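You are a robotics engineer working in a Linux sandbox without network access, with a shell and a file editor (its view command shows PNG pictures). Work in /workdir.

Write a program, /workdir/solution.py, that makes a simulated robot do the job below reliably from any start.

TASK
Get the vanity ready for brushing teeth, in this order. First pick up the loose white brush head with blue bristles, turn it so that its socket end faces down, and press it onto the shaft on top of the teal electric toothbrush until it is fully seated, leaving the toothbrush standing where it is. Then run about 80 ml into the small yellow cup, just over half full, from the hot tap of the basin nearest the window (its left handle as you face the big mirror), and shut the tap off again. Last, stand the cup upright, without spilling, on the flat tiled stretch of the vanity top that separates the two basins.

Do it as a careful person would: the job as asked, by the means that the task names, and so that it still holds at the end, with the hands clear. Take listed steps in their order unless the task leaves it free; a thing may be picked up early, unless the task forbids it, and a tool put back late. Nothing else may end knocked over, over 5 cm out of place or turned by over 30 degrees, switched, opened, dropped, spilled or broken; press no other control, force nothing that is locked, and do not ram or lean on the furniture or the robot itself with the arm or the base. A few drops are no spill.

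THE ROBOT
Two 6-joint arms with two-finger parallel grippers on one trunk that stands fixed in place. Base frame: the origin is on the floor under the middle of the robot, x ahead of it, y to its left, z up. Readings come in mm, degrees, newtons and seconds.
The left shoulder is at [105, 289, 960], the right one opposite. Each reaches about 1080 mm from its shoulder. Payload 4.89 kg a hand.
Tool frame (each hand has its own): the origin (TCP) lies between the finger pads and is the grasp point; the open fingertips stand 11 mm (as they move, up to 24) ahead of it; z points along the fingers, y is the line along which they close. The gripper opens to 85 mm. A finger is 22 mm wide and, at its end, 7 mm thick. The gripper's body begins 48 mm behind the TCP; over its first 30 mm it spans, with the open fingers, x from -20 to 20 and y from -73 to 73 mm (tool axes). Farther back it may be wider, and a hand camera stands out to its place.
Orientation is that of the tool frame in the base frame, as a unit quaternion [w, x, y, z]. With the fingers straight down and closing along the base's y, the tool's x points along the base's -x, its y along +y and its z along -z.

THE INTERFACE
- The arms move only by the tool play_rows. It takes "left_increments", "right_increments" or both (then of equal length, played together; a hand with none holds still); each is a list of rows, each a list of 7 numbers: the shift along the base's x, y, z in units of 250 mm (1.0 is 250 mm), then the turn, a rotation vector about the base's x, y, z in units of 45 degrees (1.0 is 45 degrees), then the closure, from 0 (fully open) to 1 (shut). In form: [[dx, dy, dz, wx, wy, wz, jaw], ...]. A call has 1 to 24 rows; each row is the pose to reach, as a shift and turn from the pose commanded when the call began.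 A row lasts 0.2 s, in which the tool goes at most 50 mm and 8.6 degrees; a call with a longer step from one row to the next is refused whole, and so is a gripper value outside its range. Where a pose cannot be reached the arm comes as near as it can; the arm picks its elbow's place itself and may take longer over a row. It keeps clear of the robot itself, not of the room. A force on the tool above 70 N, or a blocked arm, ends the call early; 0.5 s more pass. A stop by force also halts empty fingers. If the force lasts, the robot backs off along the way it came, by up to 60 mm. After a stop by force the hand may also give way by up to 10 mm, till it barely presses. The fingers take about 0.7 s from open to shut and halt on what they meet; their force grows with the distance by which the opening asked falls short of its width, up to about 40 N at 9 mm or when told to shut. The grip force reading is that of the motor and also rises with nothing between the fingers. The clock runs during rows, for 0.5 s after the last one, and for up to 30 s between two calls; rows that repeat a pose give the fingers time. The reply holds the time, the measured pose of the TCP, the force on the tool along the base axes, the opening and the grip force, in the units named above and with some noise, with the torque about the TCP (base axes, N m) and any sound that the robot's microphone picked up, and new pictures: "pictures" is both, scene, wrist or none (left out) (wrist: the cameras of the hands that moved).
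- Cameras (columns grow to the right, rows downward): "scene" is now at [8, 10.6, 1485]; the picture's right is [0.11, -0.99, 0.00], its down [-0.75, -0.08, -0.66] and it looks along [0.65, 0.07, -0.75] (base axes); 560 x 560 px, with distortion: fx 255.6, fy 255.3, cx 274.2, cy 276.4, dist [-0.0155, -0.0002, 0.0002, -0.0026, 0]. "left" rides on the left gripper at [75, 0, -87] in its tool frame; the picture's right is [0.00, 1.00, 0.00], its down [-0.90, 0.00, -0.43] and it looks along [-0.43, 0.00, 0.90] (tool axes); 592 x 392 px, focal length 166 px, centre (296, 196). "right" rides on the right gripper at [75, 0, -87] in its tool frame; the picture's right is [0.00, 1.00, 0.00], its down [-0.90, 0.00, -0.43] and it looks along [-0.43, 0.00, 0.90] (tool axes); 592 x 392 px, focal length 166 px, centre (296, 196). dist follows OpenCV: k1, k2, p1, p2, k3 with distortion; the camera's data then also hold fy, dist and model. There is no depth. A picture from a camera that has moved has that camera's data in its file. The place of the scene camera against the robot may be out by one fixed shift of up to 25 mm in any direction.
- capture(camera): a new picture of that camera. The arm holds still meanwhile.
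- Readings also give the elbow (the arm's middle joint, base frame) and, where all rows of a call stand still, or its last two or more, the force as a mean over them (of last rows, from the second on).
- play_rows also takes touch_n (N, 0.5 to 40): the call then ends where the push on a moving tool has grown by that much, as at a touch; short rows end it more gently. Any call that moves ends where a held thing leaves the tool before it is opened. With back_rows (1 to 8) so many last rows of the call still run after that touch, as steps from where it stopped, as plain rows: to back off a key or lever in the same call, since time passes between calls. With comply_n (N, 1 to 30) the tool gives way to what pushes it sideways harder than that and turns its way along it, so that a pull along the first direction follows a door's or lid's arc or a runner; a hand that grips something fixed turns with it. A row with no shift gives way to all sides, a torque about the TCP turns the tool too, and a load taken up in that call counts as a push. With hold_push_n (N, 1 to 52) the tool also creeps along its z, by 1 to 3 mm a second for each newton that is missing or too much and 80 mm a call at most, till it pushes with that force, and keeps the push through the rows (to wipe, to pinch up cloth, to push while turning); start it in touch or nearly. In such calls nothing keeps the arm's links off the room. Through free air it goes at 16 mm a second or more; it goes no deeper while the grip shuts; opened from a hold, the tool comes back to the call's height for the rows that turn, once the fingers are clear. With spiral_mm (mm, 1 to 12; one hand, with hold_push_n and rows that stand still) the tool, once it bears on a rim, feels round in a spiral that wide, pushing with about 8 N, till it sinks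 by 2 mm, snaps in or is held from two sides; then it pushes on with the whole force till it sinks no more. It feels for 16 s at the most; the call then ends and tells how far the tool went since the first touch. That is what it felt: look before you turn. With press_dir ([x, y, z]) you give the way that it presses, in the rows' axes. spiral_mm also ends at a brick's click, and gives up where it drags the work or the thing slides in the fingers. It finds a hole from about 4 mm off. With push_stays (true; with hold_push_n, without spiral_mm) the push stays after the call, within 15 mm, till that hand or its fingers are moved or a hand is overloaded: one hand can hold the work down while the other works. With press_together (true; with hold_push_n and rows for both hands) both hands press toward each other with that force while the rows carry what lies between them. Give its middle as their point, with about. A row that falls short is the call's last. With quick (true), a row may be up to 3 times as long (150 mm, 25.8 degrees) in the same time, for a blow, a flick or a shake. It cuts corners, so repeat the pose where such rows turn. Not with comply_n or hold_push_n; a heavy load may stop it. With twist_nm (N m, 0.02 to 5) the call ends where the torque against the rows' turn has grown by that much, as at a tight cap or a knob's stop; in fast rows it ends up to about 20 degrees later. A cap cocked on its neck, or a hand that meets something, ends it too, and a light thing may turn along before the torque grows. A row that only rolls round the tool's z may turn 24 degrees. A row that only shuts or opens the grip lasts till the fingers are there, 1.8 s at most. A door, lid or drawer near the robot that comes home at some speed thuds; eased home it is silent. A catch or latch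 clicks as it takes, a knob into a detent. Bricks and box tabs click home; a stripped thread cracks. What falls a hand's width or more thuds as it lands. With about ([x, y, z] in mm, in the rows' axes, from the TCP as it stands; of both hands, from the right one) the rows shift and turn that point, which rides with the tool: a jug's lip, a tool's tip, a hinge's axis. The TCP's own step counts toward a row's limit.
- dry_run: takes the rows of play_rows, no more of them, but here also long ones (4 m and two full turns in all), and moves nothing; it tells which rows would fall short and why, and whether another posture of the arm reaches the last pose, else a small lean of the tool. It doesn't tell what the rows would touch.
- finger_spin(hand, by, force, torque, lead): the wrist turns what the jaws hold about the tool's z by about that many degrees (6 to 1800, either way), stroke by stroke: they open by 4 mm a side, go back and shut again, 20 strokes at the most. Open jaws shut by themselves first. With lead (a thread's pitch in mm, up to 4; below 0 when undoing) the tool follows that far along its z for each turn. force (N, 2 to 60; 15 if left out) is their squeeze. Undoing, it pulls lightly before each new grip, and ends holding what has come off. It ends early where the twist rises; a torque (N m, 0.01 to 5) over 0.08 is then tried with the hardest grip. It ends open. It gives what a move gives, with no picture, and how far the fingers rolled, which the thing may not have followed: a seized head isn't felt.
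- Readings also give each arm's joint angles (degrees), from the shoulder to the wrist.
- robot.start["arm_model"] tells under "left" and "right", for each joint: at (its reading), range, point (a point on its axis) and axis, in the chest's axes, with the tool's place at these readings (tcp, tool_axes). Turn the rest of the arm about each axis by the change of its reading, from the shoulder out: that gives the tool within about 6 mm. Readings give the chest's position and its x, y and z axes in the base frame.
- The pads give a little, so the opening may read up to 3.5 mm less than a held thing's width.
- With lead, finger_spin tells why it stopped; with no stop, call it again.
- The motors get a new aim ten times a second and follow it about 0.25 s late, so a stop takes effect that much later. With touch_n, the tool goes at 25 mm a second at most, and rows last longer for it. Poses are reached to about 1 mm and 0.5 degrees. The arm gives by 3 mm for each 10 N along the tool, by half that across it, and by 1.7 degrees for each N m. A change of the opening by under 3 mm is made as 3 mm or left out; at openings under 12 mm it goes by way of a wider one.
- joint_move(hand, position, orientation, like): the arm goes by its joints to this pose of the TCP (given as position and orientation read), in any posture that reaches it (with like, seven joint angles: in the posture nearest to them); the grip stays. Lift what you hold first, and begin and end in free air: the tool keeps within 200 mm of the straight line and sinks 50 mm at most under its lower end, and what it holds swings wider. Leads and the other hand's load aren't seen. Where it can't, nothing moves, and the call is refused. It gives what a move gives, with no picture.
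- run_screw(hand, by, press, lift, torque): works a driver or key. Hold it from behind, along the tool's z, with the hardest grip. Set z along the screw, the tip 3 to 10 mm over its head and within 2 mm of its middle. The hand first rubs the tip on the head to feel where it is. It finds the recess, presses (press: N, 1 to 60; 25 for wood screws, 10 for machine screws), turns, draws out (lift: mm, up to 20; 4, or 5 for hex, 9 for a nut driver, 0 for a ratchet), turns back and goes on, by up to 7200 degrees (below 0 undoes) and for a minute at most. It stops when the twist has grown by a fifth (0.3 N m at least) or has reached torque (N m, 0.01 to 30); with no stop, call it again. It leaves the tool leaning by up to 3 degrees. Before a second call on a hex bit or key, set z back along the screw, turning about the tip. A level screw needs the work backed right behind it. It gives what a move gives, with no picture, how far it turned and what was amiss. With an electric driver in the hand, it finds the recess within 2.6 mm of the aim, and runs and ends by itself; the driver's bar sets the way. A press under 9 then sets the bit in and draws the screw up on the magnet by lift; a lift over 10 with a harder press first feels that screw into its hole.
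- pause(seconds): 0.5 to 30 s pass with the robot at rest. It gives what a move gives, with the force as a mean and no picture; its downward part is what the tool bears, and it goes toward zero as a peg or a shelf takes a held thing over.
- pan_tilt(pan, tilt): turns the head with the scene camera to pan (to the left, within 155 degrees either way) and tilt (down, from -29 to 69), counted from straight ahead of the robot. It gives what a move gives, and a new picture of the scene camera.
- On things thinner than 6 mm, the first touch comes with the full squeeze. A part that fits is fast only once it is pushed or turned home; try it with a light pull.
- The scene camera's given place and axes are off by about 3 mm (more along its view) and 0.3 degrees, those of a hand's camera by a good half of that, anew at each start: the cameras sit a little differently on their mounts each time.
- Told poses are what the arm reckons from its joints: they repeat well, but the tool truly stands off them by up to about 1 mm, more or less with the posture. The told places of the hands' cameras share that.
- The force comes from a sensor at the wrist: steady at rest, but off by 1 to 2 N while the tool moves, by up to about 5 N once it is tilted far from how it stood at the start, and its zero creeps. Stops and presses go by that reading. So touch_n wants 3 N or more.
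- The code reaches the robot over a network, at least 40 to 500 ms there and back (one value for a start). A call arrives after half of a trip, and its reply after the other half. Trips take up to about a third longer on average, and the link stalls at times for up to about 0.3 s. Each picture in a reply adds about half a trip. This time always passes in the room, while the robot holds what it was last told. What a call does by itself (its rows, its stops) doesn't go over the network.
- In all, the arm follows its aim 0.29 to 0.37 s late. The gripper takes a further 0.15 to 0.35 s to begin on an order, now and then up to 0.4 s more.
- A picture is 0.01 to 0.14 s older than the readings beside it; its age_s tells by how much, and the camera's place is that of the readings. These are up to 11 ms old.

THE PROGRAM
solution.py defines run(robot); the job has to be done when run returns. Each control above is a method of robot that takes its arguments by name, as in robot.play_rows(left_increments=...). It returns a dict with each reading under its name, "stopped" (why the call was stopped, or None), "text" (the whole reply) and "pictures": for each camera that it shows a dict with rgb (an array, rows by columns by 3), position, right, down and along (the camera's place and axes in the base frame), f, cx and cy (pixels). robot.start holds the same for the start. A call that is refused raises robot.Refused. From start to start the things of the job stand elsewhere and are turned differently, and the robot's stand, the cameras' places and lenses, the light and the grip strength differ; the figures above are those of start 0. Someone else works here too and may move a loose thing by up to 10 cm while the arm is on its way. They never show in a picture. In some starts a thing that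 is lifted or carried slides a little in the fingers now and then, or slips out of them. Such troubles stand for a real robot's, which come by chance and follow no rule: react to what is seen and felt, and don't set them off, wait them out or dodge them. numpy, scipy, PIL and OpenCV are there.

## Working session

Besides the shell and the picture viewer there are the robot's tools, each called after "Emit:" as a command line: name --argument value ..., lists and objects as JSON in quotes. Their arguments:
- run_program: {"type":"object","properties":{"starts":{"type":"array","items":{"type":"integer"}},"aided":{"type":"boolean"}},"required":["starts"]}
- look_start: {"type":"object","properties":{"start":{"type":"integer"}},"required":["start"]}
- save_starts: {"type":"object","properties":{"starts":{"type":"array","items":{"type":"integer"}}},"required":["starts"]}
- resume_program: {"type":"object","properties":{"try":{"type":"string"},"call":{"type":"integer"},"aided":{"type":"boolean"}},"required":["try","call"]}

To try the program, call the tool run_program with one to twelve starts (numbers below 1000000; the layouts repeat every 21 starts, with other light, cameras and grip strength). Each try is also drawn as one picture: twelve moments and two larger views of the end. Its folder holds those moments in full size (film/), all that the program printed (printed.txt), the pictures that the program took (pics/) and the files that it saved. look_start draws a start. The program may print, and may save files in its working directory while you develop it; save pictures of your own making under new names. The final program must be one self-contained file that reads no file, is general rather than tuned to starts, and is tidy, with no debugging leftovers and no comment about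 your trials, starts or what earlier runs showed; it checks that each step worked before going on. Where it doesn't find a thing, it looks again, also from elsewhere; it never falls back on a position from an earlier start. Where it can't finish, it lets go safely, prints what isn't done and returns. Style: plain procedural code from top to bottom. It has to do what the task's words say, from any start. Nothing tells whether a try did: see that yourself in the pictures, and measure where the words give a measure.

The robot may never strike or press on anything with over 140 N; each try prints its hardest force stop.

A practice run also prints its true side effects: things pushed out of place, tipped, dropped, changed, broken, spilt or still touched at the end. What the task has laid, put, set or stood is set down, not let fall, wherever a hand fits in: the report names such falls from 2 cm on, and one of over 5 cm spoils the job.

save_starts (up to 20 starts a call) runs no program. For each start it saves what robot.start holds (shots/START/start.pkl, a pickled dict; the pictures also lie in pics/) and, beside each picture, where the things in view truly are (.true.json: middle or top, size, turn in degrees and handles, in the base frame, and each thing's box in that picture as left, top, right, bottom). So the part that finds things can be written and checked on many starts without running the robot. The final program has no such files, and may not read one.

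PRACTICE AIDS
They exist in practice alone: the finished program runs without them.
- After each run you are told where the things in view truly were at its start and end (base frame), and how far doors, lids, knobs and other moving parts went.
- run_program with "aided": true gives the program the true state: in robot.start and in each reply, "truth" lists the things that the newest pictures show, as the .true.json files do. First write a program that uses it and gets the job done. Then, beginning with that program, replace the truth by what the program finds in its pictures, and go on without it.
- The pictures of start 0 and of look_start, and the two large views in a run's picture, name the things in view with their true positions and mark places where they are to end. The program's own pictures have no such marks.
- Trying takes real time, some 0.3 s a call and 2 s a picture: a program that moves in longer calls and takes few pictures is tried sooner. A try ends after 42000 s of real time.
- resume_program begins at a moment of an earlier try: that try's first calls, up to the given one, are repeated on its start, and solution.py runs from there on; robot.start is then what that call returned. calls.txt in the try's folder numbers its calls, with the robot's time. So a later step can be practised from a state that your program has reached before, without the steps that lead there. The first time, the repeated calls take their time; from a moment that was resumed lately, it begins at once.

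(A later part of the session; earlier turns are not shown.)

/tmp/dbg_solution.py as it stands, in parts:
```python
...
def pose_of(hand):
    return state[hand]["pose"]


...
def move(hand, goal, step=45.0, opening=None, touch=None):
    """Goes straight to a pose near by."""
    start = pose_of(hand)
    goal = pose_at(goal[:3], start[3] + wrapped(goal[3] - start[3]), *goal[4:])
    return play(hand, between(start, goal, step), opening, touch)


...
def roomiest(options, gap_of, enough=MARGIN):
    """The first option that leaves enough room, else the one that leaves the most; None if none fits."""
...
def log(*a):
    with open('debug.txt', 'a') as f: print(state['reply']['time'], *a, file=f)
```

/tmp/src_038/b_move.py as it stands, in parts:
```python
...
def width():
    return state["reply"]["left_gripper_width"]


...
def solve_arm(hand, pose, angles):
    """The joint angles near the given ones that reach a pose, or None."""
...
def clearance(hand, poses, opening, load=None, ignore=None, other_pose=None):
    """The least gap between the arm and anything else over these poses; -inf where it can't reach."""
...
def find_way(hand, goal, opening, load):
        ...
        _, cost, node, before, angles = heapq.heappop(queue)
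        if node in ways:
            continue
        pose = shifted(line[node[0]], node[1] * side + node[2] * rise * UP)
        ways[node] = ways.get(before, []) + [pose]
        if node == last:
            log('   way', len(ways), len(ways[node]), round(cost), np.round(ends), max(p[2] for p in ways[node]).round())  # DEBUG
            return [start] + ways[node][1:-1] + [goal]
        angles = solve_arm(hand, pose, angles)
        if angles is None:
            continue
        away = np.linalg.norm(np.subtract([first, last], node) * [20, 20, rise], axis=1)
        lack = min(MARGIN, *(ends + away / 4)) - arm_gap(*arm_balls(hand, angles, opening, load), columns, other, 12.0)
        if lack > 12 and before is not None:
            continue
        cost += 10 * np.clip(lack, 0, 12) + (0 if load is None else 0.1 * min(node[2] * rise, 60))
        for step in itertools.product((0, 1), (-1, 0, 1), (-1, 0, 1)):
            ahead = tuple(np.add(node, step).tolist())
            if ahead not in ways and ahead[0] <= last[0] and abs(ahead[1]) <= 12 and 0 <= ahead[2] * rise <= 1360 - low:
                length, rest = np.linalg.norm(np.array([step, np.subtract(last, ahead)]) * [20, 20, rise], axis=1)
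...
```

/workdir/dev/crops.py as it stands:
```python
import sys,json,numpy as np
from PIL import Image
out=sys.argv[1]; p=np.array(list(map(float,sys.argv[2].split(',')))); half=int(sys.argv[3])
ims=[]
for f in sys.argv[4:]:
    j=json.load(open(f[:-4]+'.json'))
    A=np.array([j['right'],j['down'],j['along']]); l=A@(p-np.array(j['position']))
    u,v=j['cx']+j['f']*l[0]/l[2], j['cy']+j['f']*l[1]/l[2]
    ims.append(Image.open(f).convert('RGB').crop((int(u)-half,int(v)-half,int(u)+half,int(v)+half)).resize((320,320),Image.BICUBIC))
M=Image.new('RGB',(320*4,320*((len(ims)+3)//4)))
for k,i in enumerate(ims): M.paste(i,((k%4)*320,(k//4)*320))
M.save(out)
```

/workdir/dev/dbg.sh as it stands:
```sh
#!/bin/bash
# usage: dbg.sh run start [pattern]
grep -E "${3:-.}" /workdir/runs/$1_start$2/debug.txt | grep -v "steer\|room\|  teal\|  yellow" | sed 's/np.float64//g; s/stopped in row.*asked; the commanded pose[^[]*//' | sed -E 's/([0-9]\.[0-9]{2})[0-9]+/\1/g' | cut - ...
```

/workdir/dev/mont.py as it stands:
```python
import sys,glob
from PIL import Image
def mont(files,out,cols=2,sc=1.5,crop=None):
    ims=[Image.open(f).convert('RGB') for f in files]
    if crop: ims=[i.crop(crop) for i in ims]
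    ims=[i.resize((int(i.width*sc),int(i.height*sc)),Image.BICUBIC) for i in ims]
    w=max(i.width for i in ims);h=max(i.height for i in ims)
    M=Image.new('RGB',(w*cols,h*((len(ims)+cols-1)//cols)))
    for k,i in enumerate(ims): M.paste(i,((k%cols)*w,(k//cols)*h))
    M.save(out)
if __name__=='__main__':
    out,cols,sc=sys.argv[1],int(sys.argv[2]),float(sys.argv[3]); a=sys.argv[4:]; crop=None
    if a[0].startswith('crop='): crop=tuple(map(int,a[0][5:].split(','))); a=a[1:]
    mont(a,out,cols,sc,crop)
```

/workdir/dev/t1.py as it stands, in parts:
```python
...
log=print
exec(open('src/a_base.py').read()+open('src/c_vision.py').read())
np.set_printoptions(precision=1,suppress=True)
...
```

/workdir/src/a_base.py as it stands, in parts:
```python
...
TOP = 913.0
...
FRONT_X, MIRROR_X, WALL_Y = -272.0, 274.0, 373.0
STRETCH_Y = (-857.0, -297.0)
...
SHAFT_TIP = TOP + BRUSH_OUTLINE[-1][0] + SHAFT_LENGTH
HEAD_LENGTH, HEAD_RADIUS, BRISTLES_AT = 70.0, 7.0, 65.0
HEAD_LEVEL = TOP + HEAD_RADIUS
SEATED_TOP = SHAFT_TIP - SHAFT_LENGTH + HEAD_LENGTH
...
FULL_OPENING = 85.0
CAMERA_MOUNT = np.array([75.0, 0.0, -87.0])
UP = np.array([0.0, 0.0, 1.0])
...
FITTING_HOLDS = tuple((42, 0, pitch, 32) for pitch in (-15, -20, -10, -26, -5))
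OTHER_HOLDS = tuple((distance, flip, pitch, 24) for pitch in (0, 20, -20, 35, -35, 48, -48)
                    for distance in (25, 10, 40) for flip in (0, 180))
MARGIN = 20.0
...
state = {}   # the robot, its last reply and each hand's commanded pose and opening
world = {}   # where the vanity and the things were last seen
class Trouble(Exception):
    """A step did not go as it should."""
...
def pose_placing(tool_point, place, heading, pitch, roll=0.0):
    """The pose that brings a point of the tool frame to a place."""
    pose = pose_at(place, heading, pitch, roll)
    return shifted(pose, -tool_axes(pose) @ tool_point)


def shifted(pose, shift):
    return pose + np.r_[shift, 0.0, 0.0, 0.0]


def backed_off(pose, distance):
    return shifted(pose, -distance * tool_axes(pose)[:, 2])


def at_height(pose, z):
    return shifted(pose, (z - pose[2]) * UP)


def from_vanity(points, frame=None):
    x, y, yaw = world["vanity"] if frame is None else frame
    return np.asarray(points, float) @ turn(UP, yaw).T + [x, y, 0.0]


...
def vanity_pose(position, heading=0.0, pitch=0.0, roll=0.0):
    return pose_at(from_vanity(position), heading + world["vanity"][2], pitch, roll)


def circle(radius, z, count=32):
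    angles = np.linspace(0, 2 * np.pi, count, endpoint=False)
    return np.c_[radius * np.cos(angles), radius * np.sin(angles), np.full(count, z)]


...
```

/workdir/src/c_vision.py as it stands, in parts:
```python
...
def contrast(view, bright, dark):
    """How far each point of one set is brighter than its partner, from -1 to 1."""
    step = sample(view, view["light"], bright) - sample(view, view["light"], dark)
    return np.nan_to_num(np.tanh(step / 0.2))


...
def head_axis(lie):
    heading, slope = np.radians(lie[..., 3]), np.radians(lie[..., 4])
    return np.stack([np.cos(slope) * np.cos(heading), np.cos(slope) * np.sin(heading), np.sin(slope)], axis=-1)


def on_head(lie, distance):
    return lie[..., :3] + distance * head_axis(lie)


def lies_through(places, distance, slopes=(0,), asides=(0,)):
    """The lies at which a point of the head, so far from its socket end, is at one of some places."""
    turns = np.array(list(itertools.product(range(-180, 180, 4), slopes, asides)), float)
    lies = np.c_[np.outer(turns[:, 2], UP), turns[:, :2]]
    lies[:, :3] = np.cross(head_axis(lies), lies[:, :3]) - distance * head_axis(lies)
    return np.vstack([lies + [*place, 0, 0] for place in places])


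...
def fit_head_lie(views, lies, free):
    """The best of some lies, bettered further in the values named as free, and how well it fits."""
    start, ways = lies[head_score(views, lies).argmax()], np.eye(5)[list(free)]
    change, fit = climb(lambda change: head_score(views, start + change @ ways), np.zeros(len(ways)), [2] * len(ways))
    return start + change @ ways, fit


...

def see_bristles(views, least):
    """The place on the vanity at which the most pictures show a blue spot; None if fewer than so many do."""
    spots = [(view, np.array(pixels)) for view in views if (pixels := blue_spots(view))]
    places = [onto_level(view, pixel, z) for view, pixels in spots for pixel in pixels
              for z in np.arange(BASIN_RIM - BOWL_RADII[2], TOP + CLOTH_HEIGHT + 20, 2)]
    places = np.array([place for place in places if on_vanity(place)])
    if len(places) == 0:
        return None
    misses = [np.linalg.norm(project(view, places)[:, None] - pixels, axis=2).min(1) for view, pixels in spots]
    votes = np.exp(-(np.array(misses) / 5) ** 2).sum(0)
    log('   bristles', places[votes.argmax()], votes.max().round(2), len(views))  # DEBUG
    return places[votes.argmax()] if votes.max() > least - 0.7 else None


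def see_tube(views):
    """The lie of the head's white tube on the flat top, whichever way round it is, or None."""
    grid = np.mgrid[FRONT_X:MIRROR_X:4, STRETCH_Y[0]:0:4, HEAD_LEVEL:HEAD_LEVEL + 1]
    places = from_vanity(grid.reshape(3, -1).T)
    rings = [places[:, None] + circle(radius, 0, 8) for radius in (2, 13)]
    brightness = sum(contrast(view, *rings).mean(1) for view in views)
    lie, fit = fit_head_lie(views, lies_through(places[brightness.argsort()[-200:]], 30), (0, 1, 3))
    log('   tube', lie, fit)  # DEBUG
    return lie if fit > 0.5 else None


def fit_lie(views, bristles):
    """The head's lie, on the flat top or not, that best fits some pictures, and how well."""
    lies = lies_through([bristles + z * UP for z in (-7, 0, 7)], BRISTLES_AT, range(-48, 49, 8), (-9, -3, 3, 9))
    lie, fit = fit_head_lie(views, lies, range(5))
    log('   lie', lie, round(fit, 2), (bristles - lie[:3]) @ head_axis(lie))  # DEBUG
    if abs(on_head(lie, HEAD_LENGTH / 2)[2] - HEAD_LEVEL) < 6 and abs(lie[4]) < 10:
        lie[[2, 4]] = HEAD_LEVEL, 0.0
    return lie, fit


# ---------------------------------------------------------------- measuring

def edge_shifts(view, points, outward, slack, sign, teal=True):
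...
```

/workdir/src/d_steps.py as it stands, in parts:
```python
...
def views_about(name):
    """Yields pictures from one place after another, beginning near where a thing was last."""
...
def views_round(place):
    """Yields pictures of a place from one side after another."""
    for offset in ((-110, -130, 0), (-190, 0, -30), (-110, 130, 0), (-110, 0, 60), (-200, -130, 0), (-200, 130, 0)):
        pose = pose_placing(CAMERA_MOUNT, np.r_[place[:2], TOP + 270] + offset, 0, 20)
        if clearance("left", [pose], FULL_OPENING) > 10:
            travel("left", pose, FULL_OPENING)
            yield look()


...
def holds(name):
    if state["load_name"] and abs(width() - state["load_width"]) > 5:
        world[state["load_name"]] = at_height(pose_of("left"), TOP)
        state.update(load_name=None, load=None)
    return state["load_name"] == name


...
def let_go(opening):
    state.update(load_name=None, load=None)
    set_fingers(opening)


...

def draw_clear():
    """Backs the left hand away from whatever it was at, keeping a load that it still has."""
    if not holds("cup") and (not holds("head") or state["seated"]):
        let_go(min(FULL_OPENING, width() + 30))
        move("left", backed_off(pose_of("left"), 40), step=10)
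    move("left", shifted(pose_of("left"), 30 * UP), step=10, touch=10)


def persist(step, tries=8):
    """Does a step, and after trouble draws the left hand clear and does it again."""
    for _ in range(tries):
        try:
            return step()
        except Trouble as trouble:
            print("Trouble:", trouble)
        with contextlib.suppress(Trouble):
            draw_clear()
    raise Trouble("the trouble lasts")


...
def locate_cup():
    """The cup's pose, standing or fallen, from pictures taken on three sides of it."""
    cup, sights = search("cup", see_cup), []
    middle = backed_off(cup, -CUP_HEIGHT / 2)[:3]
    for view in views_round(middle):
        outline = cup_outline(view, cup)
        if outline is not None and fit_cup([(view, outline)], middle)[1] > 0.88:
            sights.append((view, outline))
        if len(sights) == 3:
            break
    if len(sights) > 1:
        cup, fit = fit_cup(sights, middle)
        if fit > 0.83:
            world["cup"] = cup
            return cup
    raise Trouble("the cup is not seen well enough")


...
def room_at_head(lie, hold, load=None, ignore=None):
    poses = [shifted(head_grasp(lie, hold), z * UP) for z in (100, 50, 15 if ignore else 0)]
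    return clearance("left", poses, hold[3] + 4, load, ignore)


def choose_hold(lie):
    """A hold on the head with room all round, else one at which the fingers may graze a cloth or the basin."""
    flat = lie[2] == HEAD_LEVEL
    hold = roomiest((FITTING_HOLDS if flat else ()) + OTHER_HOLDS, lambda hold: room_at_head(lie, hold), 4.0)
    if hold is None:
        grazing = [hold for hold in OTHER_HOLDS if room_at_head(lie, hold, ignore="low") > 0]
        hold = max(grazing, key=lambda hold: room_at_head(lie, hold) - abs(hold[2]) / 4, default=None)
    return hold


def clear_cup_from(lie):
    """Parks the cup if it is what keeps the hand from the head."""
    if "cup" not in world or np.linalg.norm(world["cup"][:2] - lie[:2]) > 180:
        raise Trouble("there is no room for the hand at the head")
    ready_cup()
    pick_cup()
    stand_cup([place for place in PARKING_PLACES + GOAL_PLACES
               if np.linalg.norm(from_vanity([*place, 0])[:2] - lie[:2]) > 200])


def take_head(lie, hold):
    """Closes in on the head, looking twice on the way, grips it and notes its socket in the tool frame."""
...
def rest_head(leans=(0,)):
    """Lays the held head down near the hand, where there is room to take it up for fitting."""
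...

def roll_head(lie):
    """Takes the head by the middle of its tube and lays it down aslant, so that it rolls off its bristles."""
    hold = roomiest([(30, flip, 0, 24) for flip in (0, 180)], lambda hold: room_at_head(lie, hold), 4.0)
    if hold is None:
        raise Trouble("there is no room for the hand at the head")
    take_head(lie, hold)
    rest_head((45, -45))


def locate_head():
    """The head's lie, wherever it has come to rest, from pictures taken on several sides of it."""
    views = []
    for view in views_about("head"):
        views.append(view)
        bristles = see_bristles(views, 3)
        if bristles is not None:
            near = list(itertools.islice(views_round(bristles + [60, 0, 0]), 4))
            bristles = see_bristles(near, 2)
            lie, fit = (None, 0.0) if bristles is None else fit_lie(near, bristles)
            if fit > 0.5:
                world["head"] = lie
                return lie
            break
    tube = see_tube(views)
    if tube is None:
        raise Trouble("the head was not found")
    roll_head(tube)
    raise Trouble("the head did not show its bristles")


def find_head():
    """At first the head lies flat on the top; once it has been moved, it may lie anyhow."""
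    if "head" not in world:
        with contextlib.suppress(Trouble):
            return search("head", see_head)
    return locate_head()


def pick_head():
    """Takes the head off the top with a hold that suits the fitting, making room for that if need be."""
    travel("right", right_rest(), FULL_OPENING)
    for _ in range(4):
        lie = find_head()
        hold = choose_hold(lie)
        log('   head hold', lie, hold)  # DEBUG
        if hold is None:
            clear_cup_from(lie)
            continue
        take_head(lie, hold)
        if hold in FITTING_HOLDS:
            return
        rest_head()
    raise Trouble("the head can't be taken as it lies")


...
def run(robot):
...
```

View /workdir/runs/040_start203/film.png

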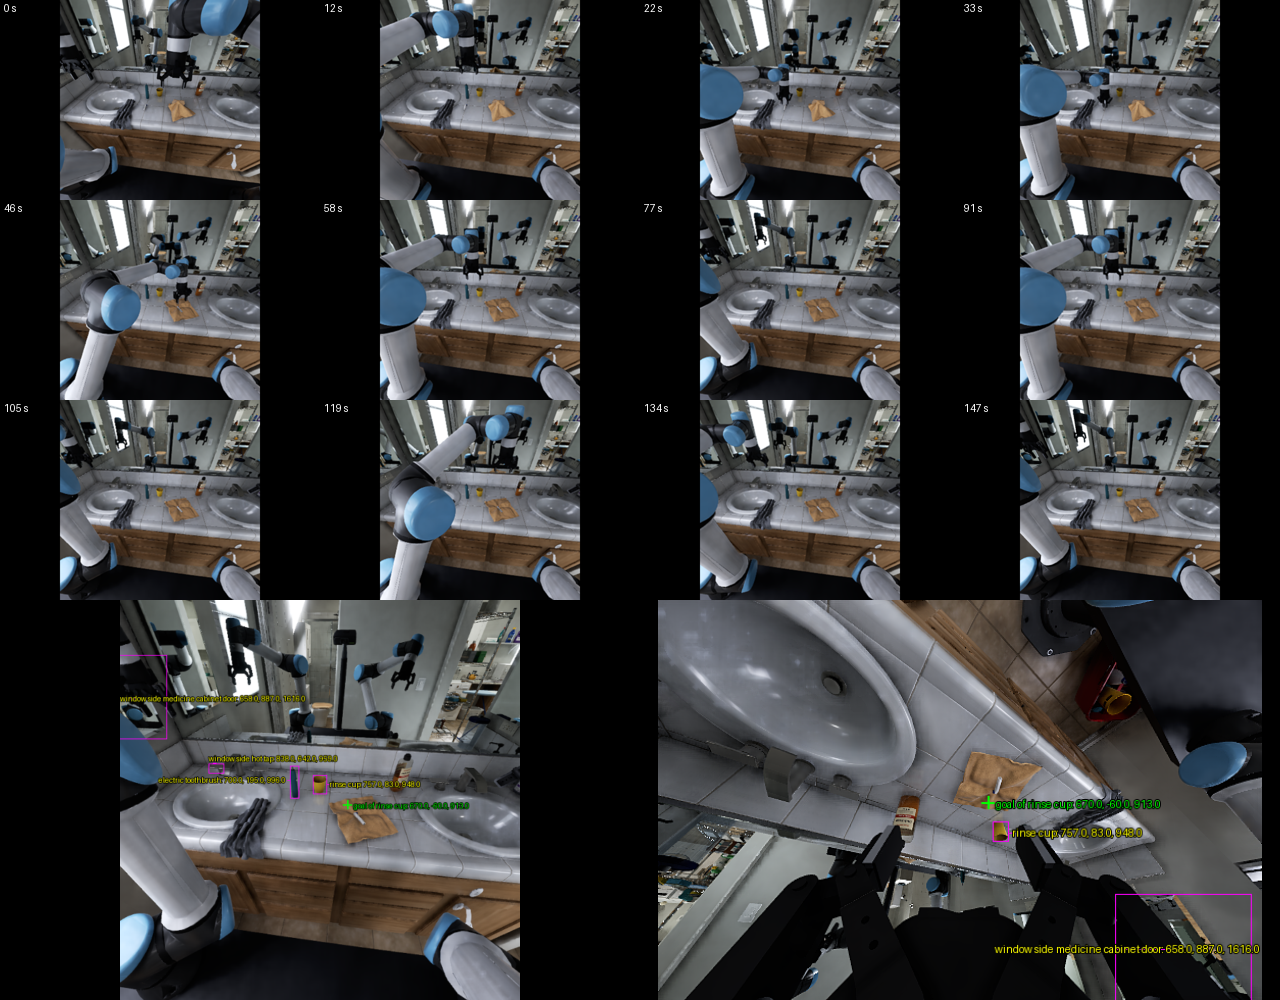

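```bash
cd /workdir && python - <<'EOF'
p='src/d_steps.py'
s=open(p).read()
old=s[s.index('def locate_head():'):s.index('def find_head():')]
new='''def locate_head():
    """The head's lie, wherever it has come to rest, from pictures taken on several sides of it."""
    views = []
    for view in views_about("head"):
        views.append(view)
        if see_bristles(views, 3) is not None:
            break
    bristles = see_bristles(views, 2)
    if bristles is not None:
        near = list(itertools.islice(views_round(bristles + [60, 0, 0]), 4))
        lie = see_lie(near, see_bristles(views + near, 2)) if near else None
        if lie is not None:
            world["head"] = lie
            return lie
    tube = see_tube(views)
    if tube is None:
        raise Trouble("the head was not found")
    roll_head(tube)
    raise Trouble("the head did not show its bristles")


'''
s=s.replace(old,new)
open(p,'w').write(s)
p='src/c_vision.py'
s=open(p).read()
s=s.replace('''def fit_lie(views, bristles):
    """The head's lie, on the flat top or not, that best fits some pictures, and how well."""''','''def see_lie(views, bristles):
    """The head's lie, on the flat top or not, with its bristles at a place; or None."""''')
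s=s.replace('''        lie[[2, 4]] = HEAD_LEVEL, 0.0
    return lie, fit
''','''        lie[[2, 4]] = HEAD_LEVEL, 0.0
    return lie if fit > 0.5 else None
''')
open(p,'w').write(s)
EOF
cat > /tmp/d1.py <<'EOF'
def drops():
    yield from_vanity([-40, -80, TOP + 20]), -30
    yield from_vanity([-100, -190, TOP + 35]), 45
    yield from_vanity([60, -225, TOP + 25]), -60
_survey = survey_vanity
def survey_vanity():
    move("left", at_height(pose_of("left"), 1250), opening=FULL_OPENING)
    _survey()
    world["head"] = vanity_pose([0, -500, TOP])
EOF
python build.py dev/x_hdrop.py /tmp/d1.py; grep -n "4[0-9]\.[0-9] s\|5[0-3]\.[0-9] s" runs/040_start203/calls.txt
```

```text
26:26 41.5 s play_rows
27:27 43.2 s pause
28:28 45.6 s play_rows
29:29 47.2 s play_rows
30:30 49.2 s play_rows
31:31 50.2 s play_rows
32:32 52.5 s play_rows
33:33 52.6 s capture
94:94 142.9 s play_rows
95:95 144.6 s play_rows
96:96 146.6 s play_rows
```

Emit:
resume_program --try "040_start203" --call 32 --aided true

```text
start 203: the program ran to its end; ended at 221 s after 112 calls; force stops 0; side effects: orange cloth was pushed out of place; picture: runs/041_start203/film.png
truly, at the start (base frame, mm): electric toothbrush middle [700.0, 195.0, 996.0], turned -11.0 degrees; rinse cup middle [757.0, 83.0, 948.0], turned -162.0 degrees; vanity top top [670.0, -60.0, 913.0], turned 0.0 degrees; grey cleaning cloth middle [479.0, 337.0, 926.0], its own corners [[375.0, 253.0, 867.0], [620.0, 289.0, 933.0], [617.0, 368.0, 895.0], [363.0, 414.0, 874.0]], 36% lying open; orange cleaning cloth middle [577.0, -101.0, 945.0], its own corners [[544.0, -234.0, 916.0], [692.0, -111.0, 916.0], [634.0, -11.0, 916.0], [444.0, -50.0, 916.0]], 57% lying open; worn toothbrush head middle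 [565.0, 187.0, 920.0], turned 90.0 degrees
truly, at the end (base frame, mm): electric toothbrush middle [700.0, 195.0, 996.0], turned -11.0 degrees; rinse cup middle [757.0, 83.0, 948.0], turned -162.0 degrees; vanity top top [670.0, -60.0, 913.0], turned 0.0 degrees; dish soap bottle lid middle [815.0, -312.0, 1107.0], turned to -0.0 degrees (shut 0.0, open 150.0); orange cleaning cloth middle [588.0, -115.0, 922.0], its own corners [[519.0, -256.0, 920.0], [734.0, -176.0, 923.0], [650.0, 27.0, 927.0], [437.0, -55.0, 921.0]], 92% lying open; dish soap bottle middle [816.0, -312.0, 1008.0], turned -62.0 degrees
truly, parts that move: window side cold tap turns from 0 (shut) to 80 (open) degrees: 0 at the start, 0 to 0 on the way, 0 at the end; window side hot tap turns from 0 (shut) to 80 (open) degrees: 0 at the start, 0 to 0 on the way, 0 at the end; window side drain stopper slides from 0 (shut) to 8 (open) mm: 0 at the start, 0 to 0 on the way, 0 at the end; window side top vanity drawer slides from 0 (shut) to 350 (open) mm: 0 at the start, 0 to 0 on the way, 0 at the end; dish soap bottle lid turns from 0 (shut) to 150 (open) degrees: -0 at the start, -0 to -0 on the way, -0 at the end; electric toothbrush start button slides from 0 (shut) to 2 (open) mm: -0 at the start, -0 to -0 on the way, -0 at the end; window side drain lift rod slides from 0 (shut) to 24 (open) mm: -0 at the start, -0 to -0 on the way, -0 at the end; window side safety outlet test button slides from 0 (shut) to 2 (open) mm: -0 at the start, -0 to -0 on the way, -0 at the end
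in hand after 100 (42, 0, -15, 32)
dropped [620. 437. 933.] -30 952.0
Trouble: the head was not found
Trouble: there is no way for the left arm
Trouble: there is no way for the left arm
[559.9 326.8 948. ] FAILED the trouble lasts
```

```bash
cd /workdir && bash dev/dbg.sh 041 203 'TRUE|lie|tube|head|bristles|touched|grip|set down|poke|stop|DROP|sight|way' | cut -c1-140 | awk '/DROPPED/{f=1} f||/lie|hold|grip|touch/' | head -40; ls runs/041_start203/pics/*left.png | tail -14 | tr '\n' ' '
```

```text
100.3    lie [ 535.4 -124.7  928.3   32.2   -0.1] 1.0 64.37
100.3    head hold [ 535.4 -124.7  928.3   32.2   -0.1] (25, 0, 0, 24)
113.2    touched -3.52 -3.41
118.8    grip head 13.2 37.4
147.3    lie [533.2  78.1 923.7  -1.6  -3.8] 0.97 62.94
147.3    head hold [533.2  78.1 920.   -1.6   0. ] (42, 0, -15, 32)
158.3    touched -0.09 -0.02
163.9    grip head 14.0 38.5
175.0 DROPPED [619.8 436.9 933. ] -30 [630.3 430.8 952.  -30.  -15.    0. ]
184.9    bristles [597.8 466.5 777. ] 1.0 1
186.8 TRUE {'centre': [632.0, 464.0, 793.0], 'yaw': -103.0, 'tilt': 90, 'foot_top_z': [785.0, 801.0]}
186.8    bristles [597.8 466.5 777. ] 1.0 2
188.8    bristles [597.8 466.5 777. ] 1.0 3
192.1    bristles [597.8 466.5 777. ] 1.0 4
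195.1    bristles [597.8 466.5 777. ] 1.0 5
197.0    bristles [597.8 466.5 777. ] 1.0 6
199.0    bristles [597.8 466.5 777. ] 1.0 7
201.2    bristles [597.8 466.5 777. ] 1.0 8
203.9    bristles [597.8 466.5 777. ] 1.0 9
203.9    bristles [597.8 466.5 777. ] 1.0 9
203.9    tube [ 702.6 -111.2  920.   -79.3    0. ] 0.46
211.4 stop left the left arm did not get where it should [ 592.7  -82.6 1302.8] [-1.0, 0.1, -0.3]
215.9 stop left the left arm did not get where it should [ 591.5  -81.7 1302.8] [-0.5, 0.0, -0.8]
220.5 stop left the left arm did not get where it should [ 590.2  -80.9 1302.9] [-0.5, 0.0, 0.0]
runs/041_start203/pics/119_left.png runs/041_start203/pics/121_left.png runs/041_start203/pics/123_left.png runs/041_start203/pics/127_left.png runs/041_start203/pics/129_left.png runs/041_start203/pics/147_left.png runs/041_start203/pics/149_left.png runs/041_start203/pics/151_left.png runs/041_start203/pics/154_left.png runs/041_start203/pics/156_left.png runs/041_start203/pics/158_left.png runs/041_start203/pics/160_left.png runs/041_start203/pics/162_left.png runs/041_start203/pics/165_left.png 
```

```bash
cd /workdir && python dev/crops.py /tmp/c.png 632,464,793 45 runs/041_start203/pics/{147,149,151,154,156,158,160,162}_left.png
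```

```text
(no output)
```

View /tmp/c.png

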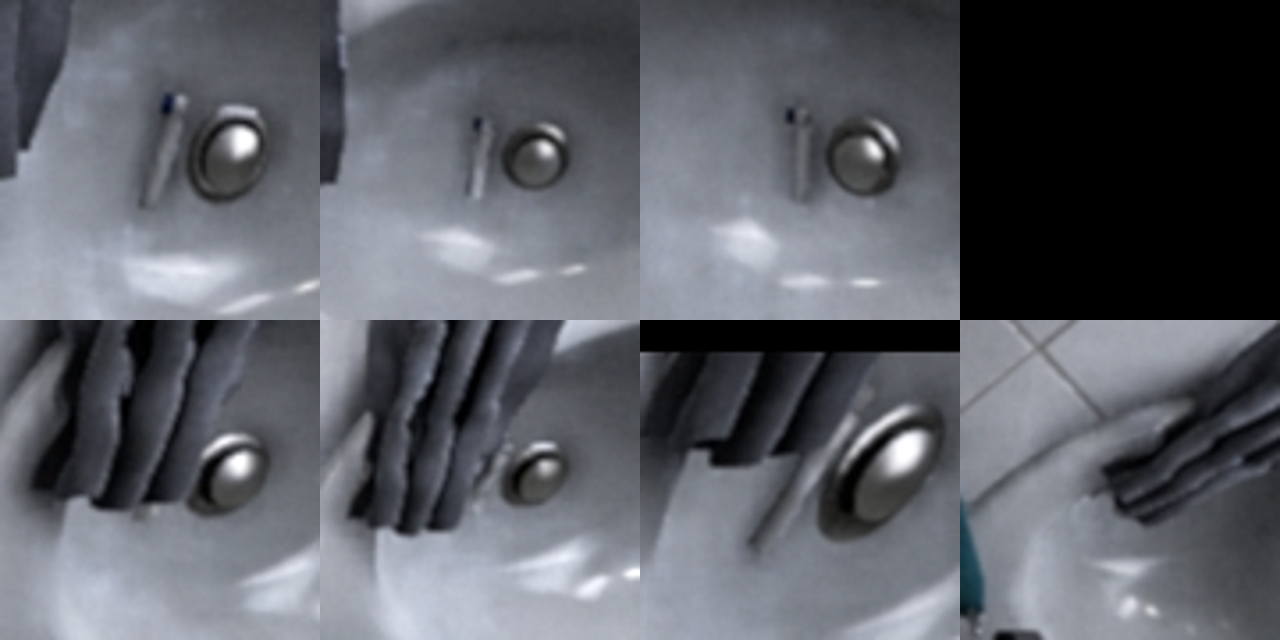

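```bash
cd /workdir && python - <<'EOF'
p='src/d_steps.py'
s=open(p).read()
old=s[s.index('    bristles = see_bristles(views, 2)\n    if bristles is not None:'):s.index('    tube = see_tube(views)')]
new='''    bristles = see_bristles(views, 1)
    if bristles is not None:
        near = list(itertools.islice(views_round(bristles + [60, 0, 0]), 4))
        bristles = see_bristles(near, 2)
        lie = None if bristles is None else see_lie(near, bristles)
        if lie is not None:
            world["head"] = lie
            return lie
'''
s=s.replace(old,new)
s=s.replace("pose = pose_placing(CAMERA_MOUNT, np.r_[place[:2], TOP + 270] + offset, 0, 20)","pose = pose_placing(CAMERA_MOUNT, np.r_[place[:2], min(place[2], TOP) + 270] + offset, 0, 20)")
s=s.replace("    for view in views_round(middle):","    for view in views_round(np.r_[middle[:2], TOP]):")
old=s[s.index('def draw_clear():'):s.index('def persist(')]
new='''def draw_clear():
    """Backs the left hand away from whatever it was at, keeping a load that it still has."""
    empty = not holds("cup") and (not holds("head") or state["seated"])
    if empty:
        let_go(min(FULL_OPENING, width() + 30))
    if pose_of("left")[2] < SEATED_TOP + 60:
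        if empty:
            move("left", backed_off(pose_of("left"), 40), step=10)
        move("left", shifted(pose_of("left"), 30 * UP), step=10, touch=10)


'''
s=s.replace(old,new)
open(p,'w').write(s)
p='src/b_move.py'
s=open(p).read()
s=s.replace('''        angles = solve_arm(hand, pose, angles)
        if angles is None:
            continue
        away''','''        angles = angles if before is None else solve_arm(hand, pose, angles)
        if angles is None:
            continue
        away''')
open(p,'w').write(s)
EOF
cat > /tmp/d1.py <<'EOF'
def drops():
    yield from_vanity([-100, -190, TOP + 35]), 45
    yield from_vanity([60, -225, TOP + 25]), -60
_survey = survey_vanity
def survey_vanity():
    move("left", at_height(pose_of("left"), 1250), opening=FULL_OPENING)
    _survey()
    world["head"] = vanity_pose([0, -100, TOP])
EOF
python build.py dev/x_hdrop.py /tmp/d1.py; grep "18[0-7]\.[0-9] s" runs/041_start203/calls.txt; sed -n '/^def find_way/,/^def travel/p' src/b_move.py | grep -n "ends"
```

```text
116 181.4 s play_rows
117 182.5 s play_rows
118 184.9 s play_rows
119 185.0 s capture
120 186.8 s play_rows
121 187.0 s capture
4:    ends = [min(clearance(hand, [pose], opening, load), MARGIN) for pose in (start, goal)]
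5:    if load is None and clearance(hand, between(start, goal, 20), opening) >= min(ends) - 1 > MARGIN / 2:
19:            log('   way', len(ways), len(ways[node]), round(cost), np.round(ends), max(p[2] for p in ways[node]).round())  # DEBUG
25:        lack = min(MARGIN, *(ends + away / 4)) - arm_gap(*arm_balls(hand, angles, opening, load), columns, other, 12.0)
```

```bash
cd /workdir && python - <<'EOF'
p='src/b_move.py'
s=open(p).read()
s=s.replace("    ends = [min(clearance(hand, [pose], opening, load), MARGIN) for pose in (start, goal)]\n",
"    ends = [clearance(hand, [pose], opening, load) for pose in (start, goal)]\n    ends = [gap if -np.inf < gap < MARGIN else MARGIN for gap in ends]\n")
open(p,'w').write(s)
EOF
python build.py dev/x_hdrop.py /tmp/d1.py
```

```text
(no output)
```

Emit:
resume_program --try "041_start203" --call 118 --aided true

```text
start 203: the program crashed; ended at 643 s after 288 calls; force stops 0; side effects: orange cloth was pushed out of place; picture: runs/042_start203/film.png
truly, at the start (base frame, mm): electric toothbrush middle [700.0, 195.0, 996.0], turned -11.0 degrees; rinse cup middle [757.0, 83.0, 948.0], turned -162.0 degrees; vanity top top [670.0, -60.0, 913.0], turned 0.0 degrees; grey cleaning cloth middle [479.0, 337.0, 926.0], its own corners [[375.0, 253.0, 867.0], [620.0, 289.0, 933.0], [617.0, 368.0, 895.0], [363.0, 414.0, 874.0]], 36% lying open; orange cleaning cloth middle [577.0, -101.0, 945.0], its own corners [[544.0, -234.0, 916.0], [692.0, -111.0, 916.0], [634.0, -11.0, 916.0], [444.0, -50.0, 916.0]], 57% lying open; worn toothbrush head middle [565.0, 187.0, 920.0], turned 90.0 degrees
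truly, at the end (base frame, mm): electric toothbrush middle [700.0, 195.0, 996.0], turned -11.0 degrees; rinse cup middle [757.0, 83.0, 948.0], turned -162.0 degrees; vanity top top [670.0, -60.0, 913.0], turned 0.0 degrees; grey cleaning cloth middle [479.0, 337.0, 926.0], its own corners [[375.0, 253.0, 867.0], [620.0, 289.0, 932.0], [617.0, 368.0, 895.0], [363.0, 414.0, 874.0]], 36% lying open
truly, parts that move: dish soap bottle lid turns from 0 (shut) to 150 (open) degrees: -0 at the start, -0 to -0 on the way, -0 at the end; electric toothbrush start button slides from 0 (shut) to 2 (open) mm: -0 at the start, -0 to -0 on the way, -0 at the end; window side cold tap turns from 0 (shut) to 80 (open) degrees: 0 at the start, 0 to 0 on the way, 0 at the end; doorway side hot tap turns from 0 (shut) to 80 (open) degrees: 0 at the start, 0 to 0 on the way, 0 at the end; doorway side top vanity drawer slides from 0 (shut) to 350 (open) mm: 0 at the start, 0 to 0 on the way, 0 at the end; window side top vanity drawer slides from 0 (shut) to 350 (open) mm: 0 at the start, 0 to 0 on the way, 0 at the end; window side hot tap turns from 0 (shut) to 80 (open) degrees: 0 at the start, 0 to 0 on the way, 0 at the end; window side drain lift rod slides from 0 (shut) to 24 (open) mm: -0 at the start, -0 to -0 on the way, -0 at the end
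Trouble: the head did not show its bristles
in hand after 196 (42, 0, -15, 32)
dropped [561. 329. 948.] 45 982.0
in hand after 82 (42, 0, -15, 32)
dropped [721. 293. 938.] -60 962.0
Trouble: the head was not found
Trouble: the head was not found
Trouble: the head was not found
Traceback (most recent call last):
  File "solution.py", line 1732, in run
    persist(again, 3)
    ~~~~~~~^^^^^^^^^^
  File "solution.py", line 1043, in persist
    raise Trouble("the trouble lasts")
<run_path>.Trouble: the trouble lasts
```

```bash
cd /workdir && bash dev/dbg.sh 042 203 'TRUE|lie|tube|head hold|head again|touched|grip|set down|stop left [a-z]|DROP' | cut -c1-125 | head -50; bash dev/dbg.sh 042 203 'bristles' | awk '$1>495' | head -12;  ls runs/042_start203/pics/*left.png | tail -13 | xargs -n1 basename | tr '\n' ' '
```

```text
202.3 TRUE {'centre': [632.0, 464.0, 793.0], 'yaw': -103.0, 'tilt': 90, 'foot_top_z': [785.0, 801.0]}
229.3    lie [661.7 459.  796.5 168.1   0.3] 0.63 64.58
229.3    head hold [661.7 459.  796.5 168.1   0.3] (25, 180, 0, 24)
233.3 head again [662.9 460.7 796.5 168.1   0.3] 0.67
235.3 head again [649.4 464.7 796.5 170.7   0.3] 0.74
240.7 stop left [625.3 468.9 810.4] [0.1, 0.2, 1.0]
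240.7    touched -3.28 -3.28
246.2    grip head 14.0 39.0
256.4 stop left [839.4 296.4 938.7] [0.3, 0.4, 1.0]
256.4    set down 1.79
265.5 TRUE {'centre': [842.0, 305.0, 920.0], 'yaw': 0.0, 'tilt': 90, 'foot_top_z': [912.0, 928.0]}
299.5    tube [833.2 336.9 920.  -89.3   0. ] 0.61
308.4 head again [837.1 341.7 920.  -88.3   0. ] 1.0
310.4 head again [836.6 340.8 920.  -87.3   0. ] 1.0
314.9 stop left [839.  310.7 937.6] [-0.4, 0.4, 1.2]
314.9    touched 0.64 0.60
320.3    grip head 14.0 39.2
336.0 stop left [619.1 143.5 939. ] [-2.1, 0.2, 0.4]
336.0    set down 1.09
357.4 TRUE {'centre': [640.0, 137.0, 920.0], 'yaw': -1.0, 'tilt': 90, 'foot_top_z': [912.0, 928.0]}
371.9    lie [629.9 171.9 926.  -87.9  -8.1] 0.97 64.00
371.9    head hold [629.9 171.9 920.  -87.9   0. ] (42, 0, -15, 32)
378.0 head again [636.1 175.2 920.  -89.6   0. ] 0.99
379.9 head again [635.4 174.6 920.  -87.7   0. ] 0.99
385.1 stop left [638.3 127.4 939.3] [0.2, 0.3, 1.5]
385.1    touched 0.15 0.27
390.7    grip head 14.0 38.7
400.6 DROPPED [561.3 328.6 948. ] 45 [569.8 337.2 982.   45.  -15.    0. ]
410.7 TRUE {'centre': [564.0, 330.0, 956.0], 'yaw': 132.0, 'tilt': 90, 'foot_top_z': [948.0, 964.0]}
426.5    lie [533.1 303.1 959.2  43.7  -1.6] 1.0 64.89
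426.5    head hold [533.1 303.1 959.2  43.7  -1.6] (25, 0, 0, 24)
431.2 head again [536.8 299.7 959.2  45.5  -1.6] 1.0
433.1 head again [535.2 298.3 959.2  44.5  -1.6] 1.0
438.4    touched -5.0 -4.48
444.0    grip head 13.5 36.4
450.8 stop left [561.8 138.5 937.8] [0.0, -0.2, 1.6]
450.8    set down 0.85
458.2 TRUE {'centre': [579.0, 141.0, 920.0], 'yaw': 89.0, 'tilt': 90, 'foot_top_z': [912.0, 928.0]}
471.3    lie [538.8 138.9 924.4  -2.2  -4.9] 0.97 61.84
471.3    head hold [538.8 138.9 920.   -2.2   0. ] (42, 0, -15, 32)
475.2 head again [539.4 140.1 920.   -3.1   0. ] 0.97
477.1 head again [540.6 139.9 920.   -2.5   0. ] 0.98
481.6 stop left [588.7 137.9 939. ] [0.6, -0.3, 2.4]
481.6    touched -0.09 -0.02
487.4    grip head 14.0 38.7
497.4 DROPPED [721.1 293.1 938. ] -60 [727.2 282.6 962.  -60.  -15.    0. ]
508.5 TRUE {'centre': [727.0, 295.0, 929.0], 'yaw': 27.0, 'tilt': 90, 'foot_top_z': [918.0, 941.0]}
541.8    tube [ 702.  -111.1  920.   -79.2    0. ] 0.46
588.8    tube [ 702.  -112.2  920.   -79.     0. ] 0.44
635.1    tube [ 701.9 -110.2  920.   -78.9    0. ] 0.43
520.1    bristles [390.1 495.2 989. ] 1.0 6
523.8    bristles [390.1 495.2 989. ] 1.0 7
527.9    bristles [390.1 495.2 989. ] 1.0 8
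532.5    bristles [390.1 495.2 989. ] 1.0 9
532.5    bristles [390.1 495.2 989. ] 1.0 9
566.7    bristles [390.6 495.4 979. ] 1.0 6
570.4    bristles [390.6 495.4 979. ] 1.0 7
574.5    bristles [390.6 495.4 979. ] 1.0 8
579.0    bristles [390.6 495.4 979. ] 1.0 9
579.0    bristles [390.6 495.4 979. ] 1.0 9
613.6    bristles [389.9 497.8 995. ] 1.0 6
617.2    bristles [389.9 497.8 995. ] 1.0 7
428_left.png 430_left.png 432_left.png 434_left.png 437_left.png 439_left.png 441_left.png 443_left.png 445_left.png 447_left.png 449_left.png 451_left.png 453_left.png 
```

```bash
cd /workdir && python - <<'EOF'
import re,glob,subprocess,os
calls=[l.split() for l in open('runs/042_start203/calls.txt')]
caps=[float(c[1]) for c in calls if c[3]=='capture']
P=sorted(glob.glob('runs/042_start203/pics/*_left.png'))+[]
A=sorted(glob.glob('runs/042_start203/pics/*_left.png')+glob.glob('runs/042_start203/pics/*_right.png'))
A=A[-len([t for t in caps if t>186]):]; T=[t for t in caps if t>186]
a=[p for p,t in zip(A,T) if 264<t<292][:4]; b=[p for p,t in zip(A,T) if 505<t<533][:8]
print(a,b)
subprocess.run(['python','dev/crops.py','/tmp/c1.png','842,305,920','32']+a)
subprocess.run(['python','dev/crops.py','/tmp/c2.png','727,295,929','32']+b[:4])
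subprocess.run(['python','dev/mont.py','/tmp/c.png','1','1','/tmp/c1.png','/tmp/c2.png'])
EOF
```

```text
['runs/042_start203/pics/208_left.png', 'runs/042_start203/pics/210_left.png', 'runs/042_start203/pics/212_left.png', 'runs/042_start203/pics/214_left.png'] ['runs/042_start203/pics/365_left.png', 'runs/042_start203/pics/367_left.png', 'runs/042_start203/pics/369_left.png', 'runs/042_start203/pics/371_left.png', 'runs/042_start203/pics/373_left.png', 'runs/042_start203/pics/376_left.png', 'runs/042_start203/pics/378_left.png', 'runs/042_start203/pics/380_left.png']
```

View /tmp/c.png

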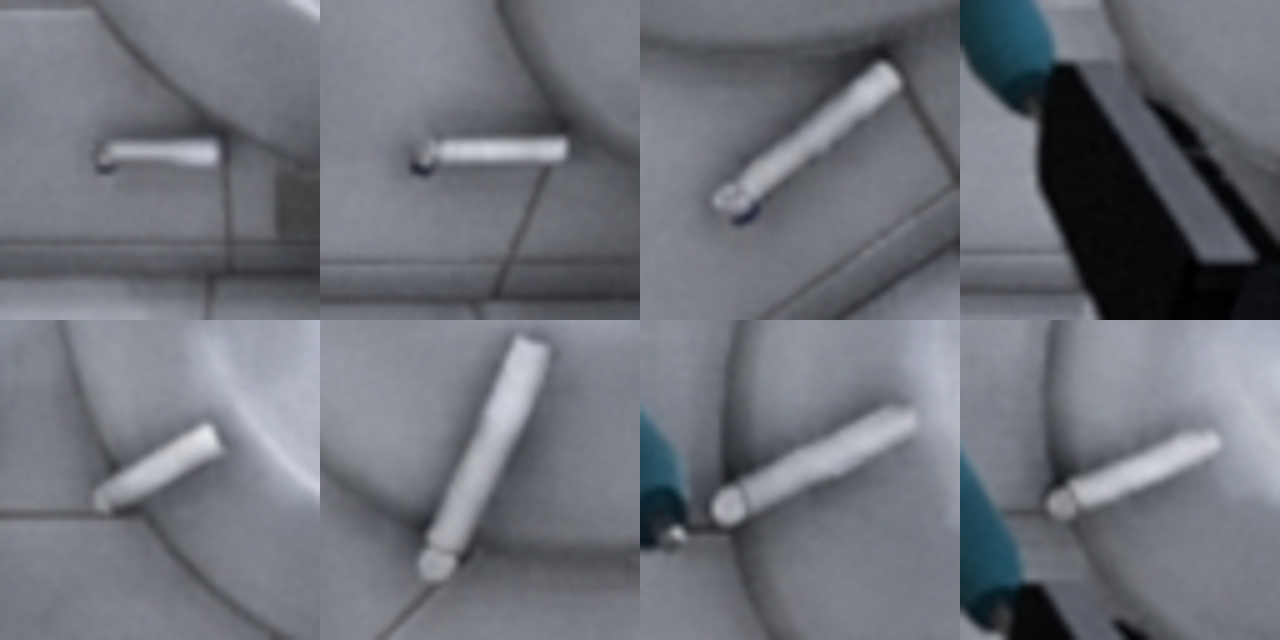

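```bash
cd /workdir && python - <<'EOF'
p='src/c_vision.py'
s=open(p).read()
old=s[s.index('def see_tube(views):'):s.index('# ---------------------------------------------------------------- measuring')]
new='''def see_tube(views):
    """The place that looks most like the middle of the head's white tube, or None."""
    grid = np.mgrid[FRONT_X:MIRROR_X:4, STRETCH_Y[0]:0:4, HEAD_LEVEL:HEAD_LEVEL + 41:10]
    brightest = []
    for places in from_vanity(grid.reshape(3, -1, grid.shape[-1]).T):
        rings = [places[:, None] + circle(radius, 0, 8) for radius in (2, 13)]
        brightest.extend(places[sum(contrast(view, *rings).mean(1) for view in views).argsort()[-60:]])
    lie, fit = fit_head_lie(views, lies_through(brightest, TUBE_MIDDLE), range(5))
    log('   tube', lie, round(fit, 2))  # DEBUG
    return on_head(lie, TUBE_MIDDLE) if fit > 0.35 else None


def see_lie(views, place, distance):
    """The head's lie, on the flat top or not, with the point so far from its socket end near a place; or None."""
    lies = lies_through([place + z * UP for z in (-7, 0, 7)], distance, range(-48, 49, 8), (-9, -3, 3, 9))
    lie, fit = fit_head_lie(views, lies, range(5))
    log('   lie', lie, round(fit, 2), (place - lie[:3]) @ head_axis(lie))  # DEBUG
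    if abs(on_head(lie, TUBE_MIDDLE)[2] - HEAD_LEVEL) < 6 and abs(lie[4]) < 10:
        lie[[2, 4]] = HEAD_LEVEL, 0.0
    return lie if fit > 0.5 else None


'''
s=s.replace(old,new)
s=s.replace("def see_bristles(views, least):","def see_bristles(views, least=1):")
open(p,'w').write(s)
p='src/a_base.py'
s=open(p).read()
s=s.replace("HEAD_LENGTH, HEAD_RADIUS, BRISTLES_AT = 70.0, 7.0, 65.0","HEAD_LENGTH, HEAD_RADIUS = 70.0, 7.0\nTUBE_MIDDLE, BRISTLES_AT = 30.0, 65.0   # from the head's socket end")
open(p,'w').write(s)
p='src/d_steps.py'
s=open(p).read()
old=s[s.index('def roll_head(lie):'):s.index('def find_head():')]
new='''def roll_head(lie):
    """Takes the head by the middle of its tube and lays it down aslant, so that it rolls off its bristles."""
    hold = choose_hold(lie, [(TUBE_MIDDLE, flip, 0, 24) for flip in (0, 180)])
    if hold is None:
        raise Trouble("there is no room for the hand at the head")
    take_head(lie, hold)
    rest_head((45, -45))


def sight_head(views, see, distance):
    """The head's lie from close pictures of a point that shows on it, so far from its socket end; or None."""
    place = see(views)
    near = [] if place is None else list(itertools.islice(views_round(place + [60, 0, 0]), 4))
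    place = see(near) if near else None
    return None if place is None else see_lie(near, place, distance)


def locate_head():
    """The head's lie, wherever it has come to rest. If it hides its bristles, it is rolled over first."""
    views = []
    for view in views_about("head"):
        views.append(view)
        if see_bristles(views, 3) is not None:
            break
    lie = sight_head(views, see_bristles, BRISTLES_AT)
    if lie is not None:
        world["head"] = lie
        return lie
    lie = sight_head(views, see_tube, TUBE_MIDDLE)
    if lie is None:
        raise Trouble("the head was not found")
    roll_head(lie)
    raise Trouble("the head did not show its bristles")


'''
s=s.replace(old,new)
old=s[s.index('def choose_hold(lie):'):s.index('def clear_cup_from(')]
new='''def choose_hold(lie, options):
    """A hold on the head with room all round, else one at which the fingers may graze a cloth or the basin."""
    hold = roomiest(options, lambda hold: room_at_head(lie, hold), 4.0)
    if hold is None:
        grazing = [hold for hold in options if hold not in FITTING_HOLDS and room_at_head(lie, hold, ignore="low") > 0]
        hold = max(grazing, key=lambda hold: room_at_head(lie, hold) - abs(hold[2]) / 4, default=None)
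    return hold


'''
s=s.replace(old,new)
s=s.replace("        hold = choose_hold(lie)\n","        hold = choose_hold(lie, FITTING_HOLDS + OTHER_HOLDS if lie[2] == HEAD_LEVEL else OTHER_HOLDS)\n")
open(p,'w').write(s)
EOF
python build.py && cp solution.py /tmp/dbg_solution.py && cat > dev/t34.py <<'EOF'
exec(open('dev/t31.py').read().split("ids=")[0])
def seq(run,lo,n):
    P=[p for p in sorted(glob.glob(f'runs/{run}/pics/*_left.png')) if int(p[-12:-9])>=lo][:n]; return [view(p) for p in P]
for run,lo,true in (('038_start200',85,(631,132,920)),('042_start203',208,(842,305,920)),('042_start203',365,(727,295,929)),('040_start203',41,(573,-107,925))):
    vs=seq(run,lo,8 if run[:3]=='038' else 9)
    for sub in (vs,vs[:5]):
        t=time.time(); print(true, S.see_tube(sub), round(time.time()-t,1))
EOF
python dev/t34.py
```

```text
vanity [664.6 515.5  -0.1] 0.6 []
   tube [607.2 154.9 921.9 -48.1  -0.8] 0.82
(631, 132, 920) [627.2 132.5 921.4] 3.5
   tube [607.6 154.7 921.6 -48.9  -0.9] 0.92
(631, 132, 920) [627.3 132.1 921.1] 2.3
   tube [831.1 336.5 924.5 -91.8   1.6] 0.63
(842, 305, 920) [830.2 306.5 925.3] 3.9
   tube [834.6 335.5 917.4 -89.8   1.4] 0.65
(842, 305, 920) [834.7 305.5 918.1] 2.2
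   tube [730.9 274.6 930.2 119.4   4.2] 0.73
(727, 295, 929) [716.2 300.6 932.4] 3.8
   tube [735.7 262.6 932.8 117.7   1.1] 0.87
(727, 295, 929) [721.8 289.1 933.4] 2.2
   tube [ 594.6  -91.   928.2 -149.4    0.7] 0.67
(573, -107, 925) [ 568.8 -106.3  928.5] 3.7
   tube [426.9 324.9 931.3 -12.3  -0.2] 0.69
(573, -107, 925) [456.2 318.5 931.2] 2.1
```

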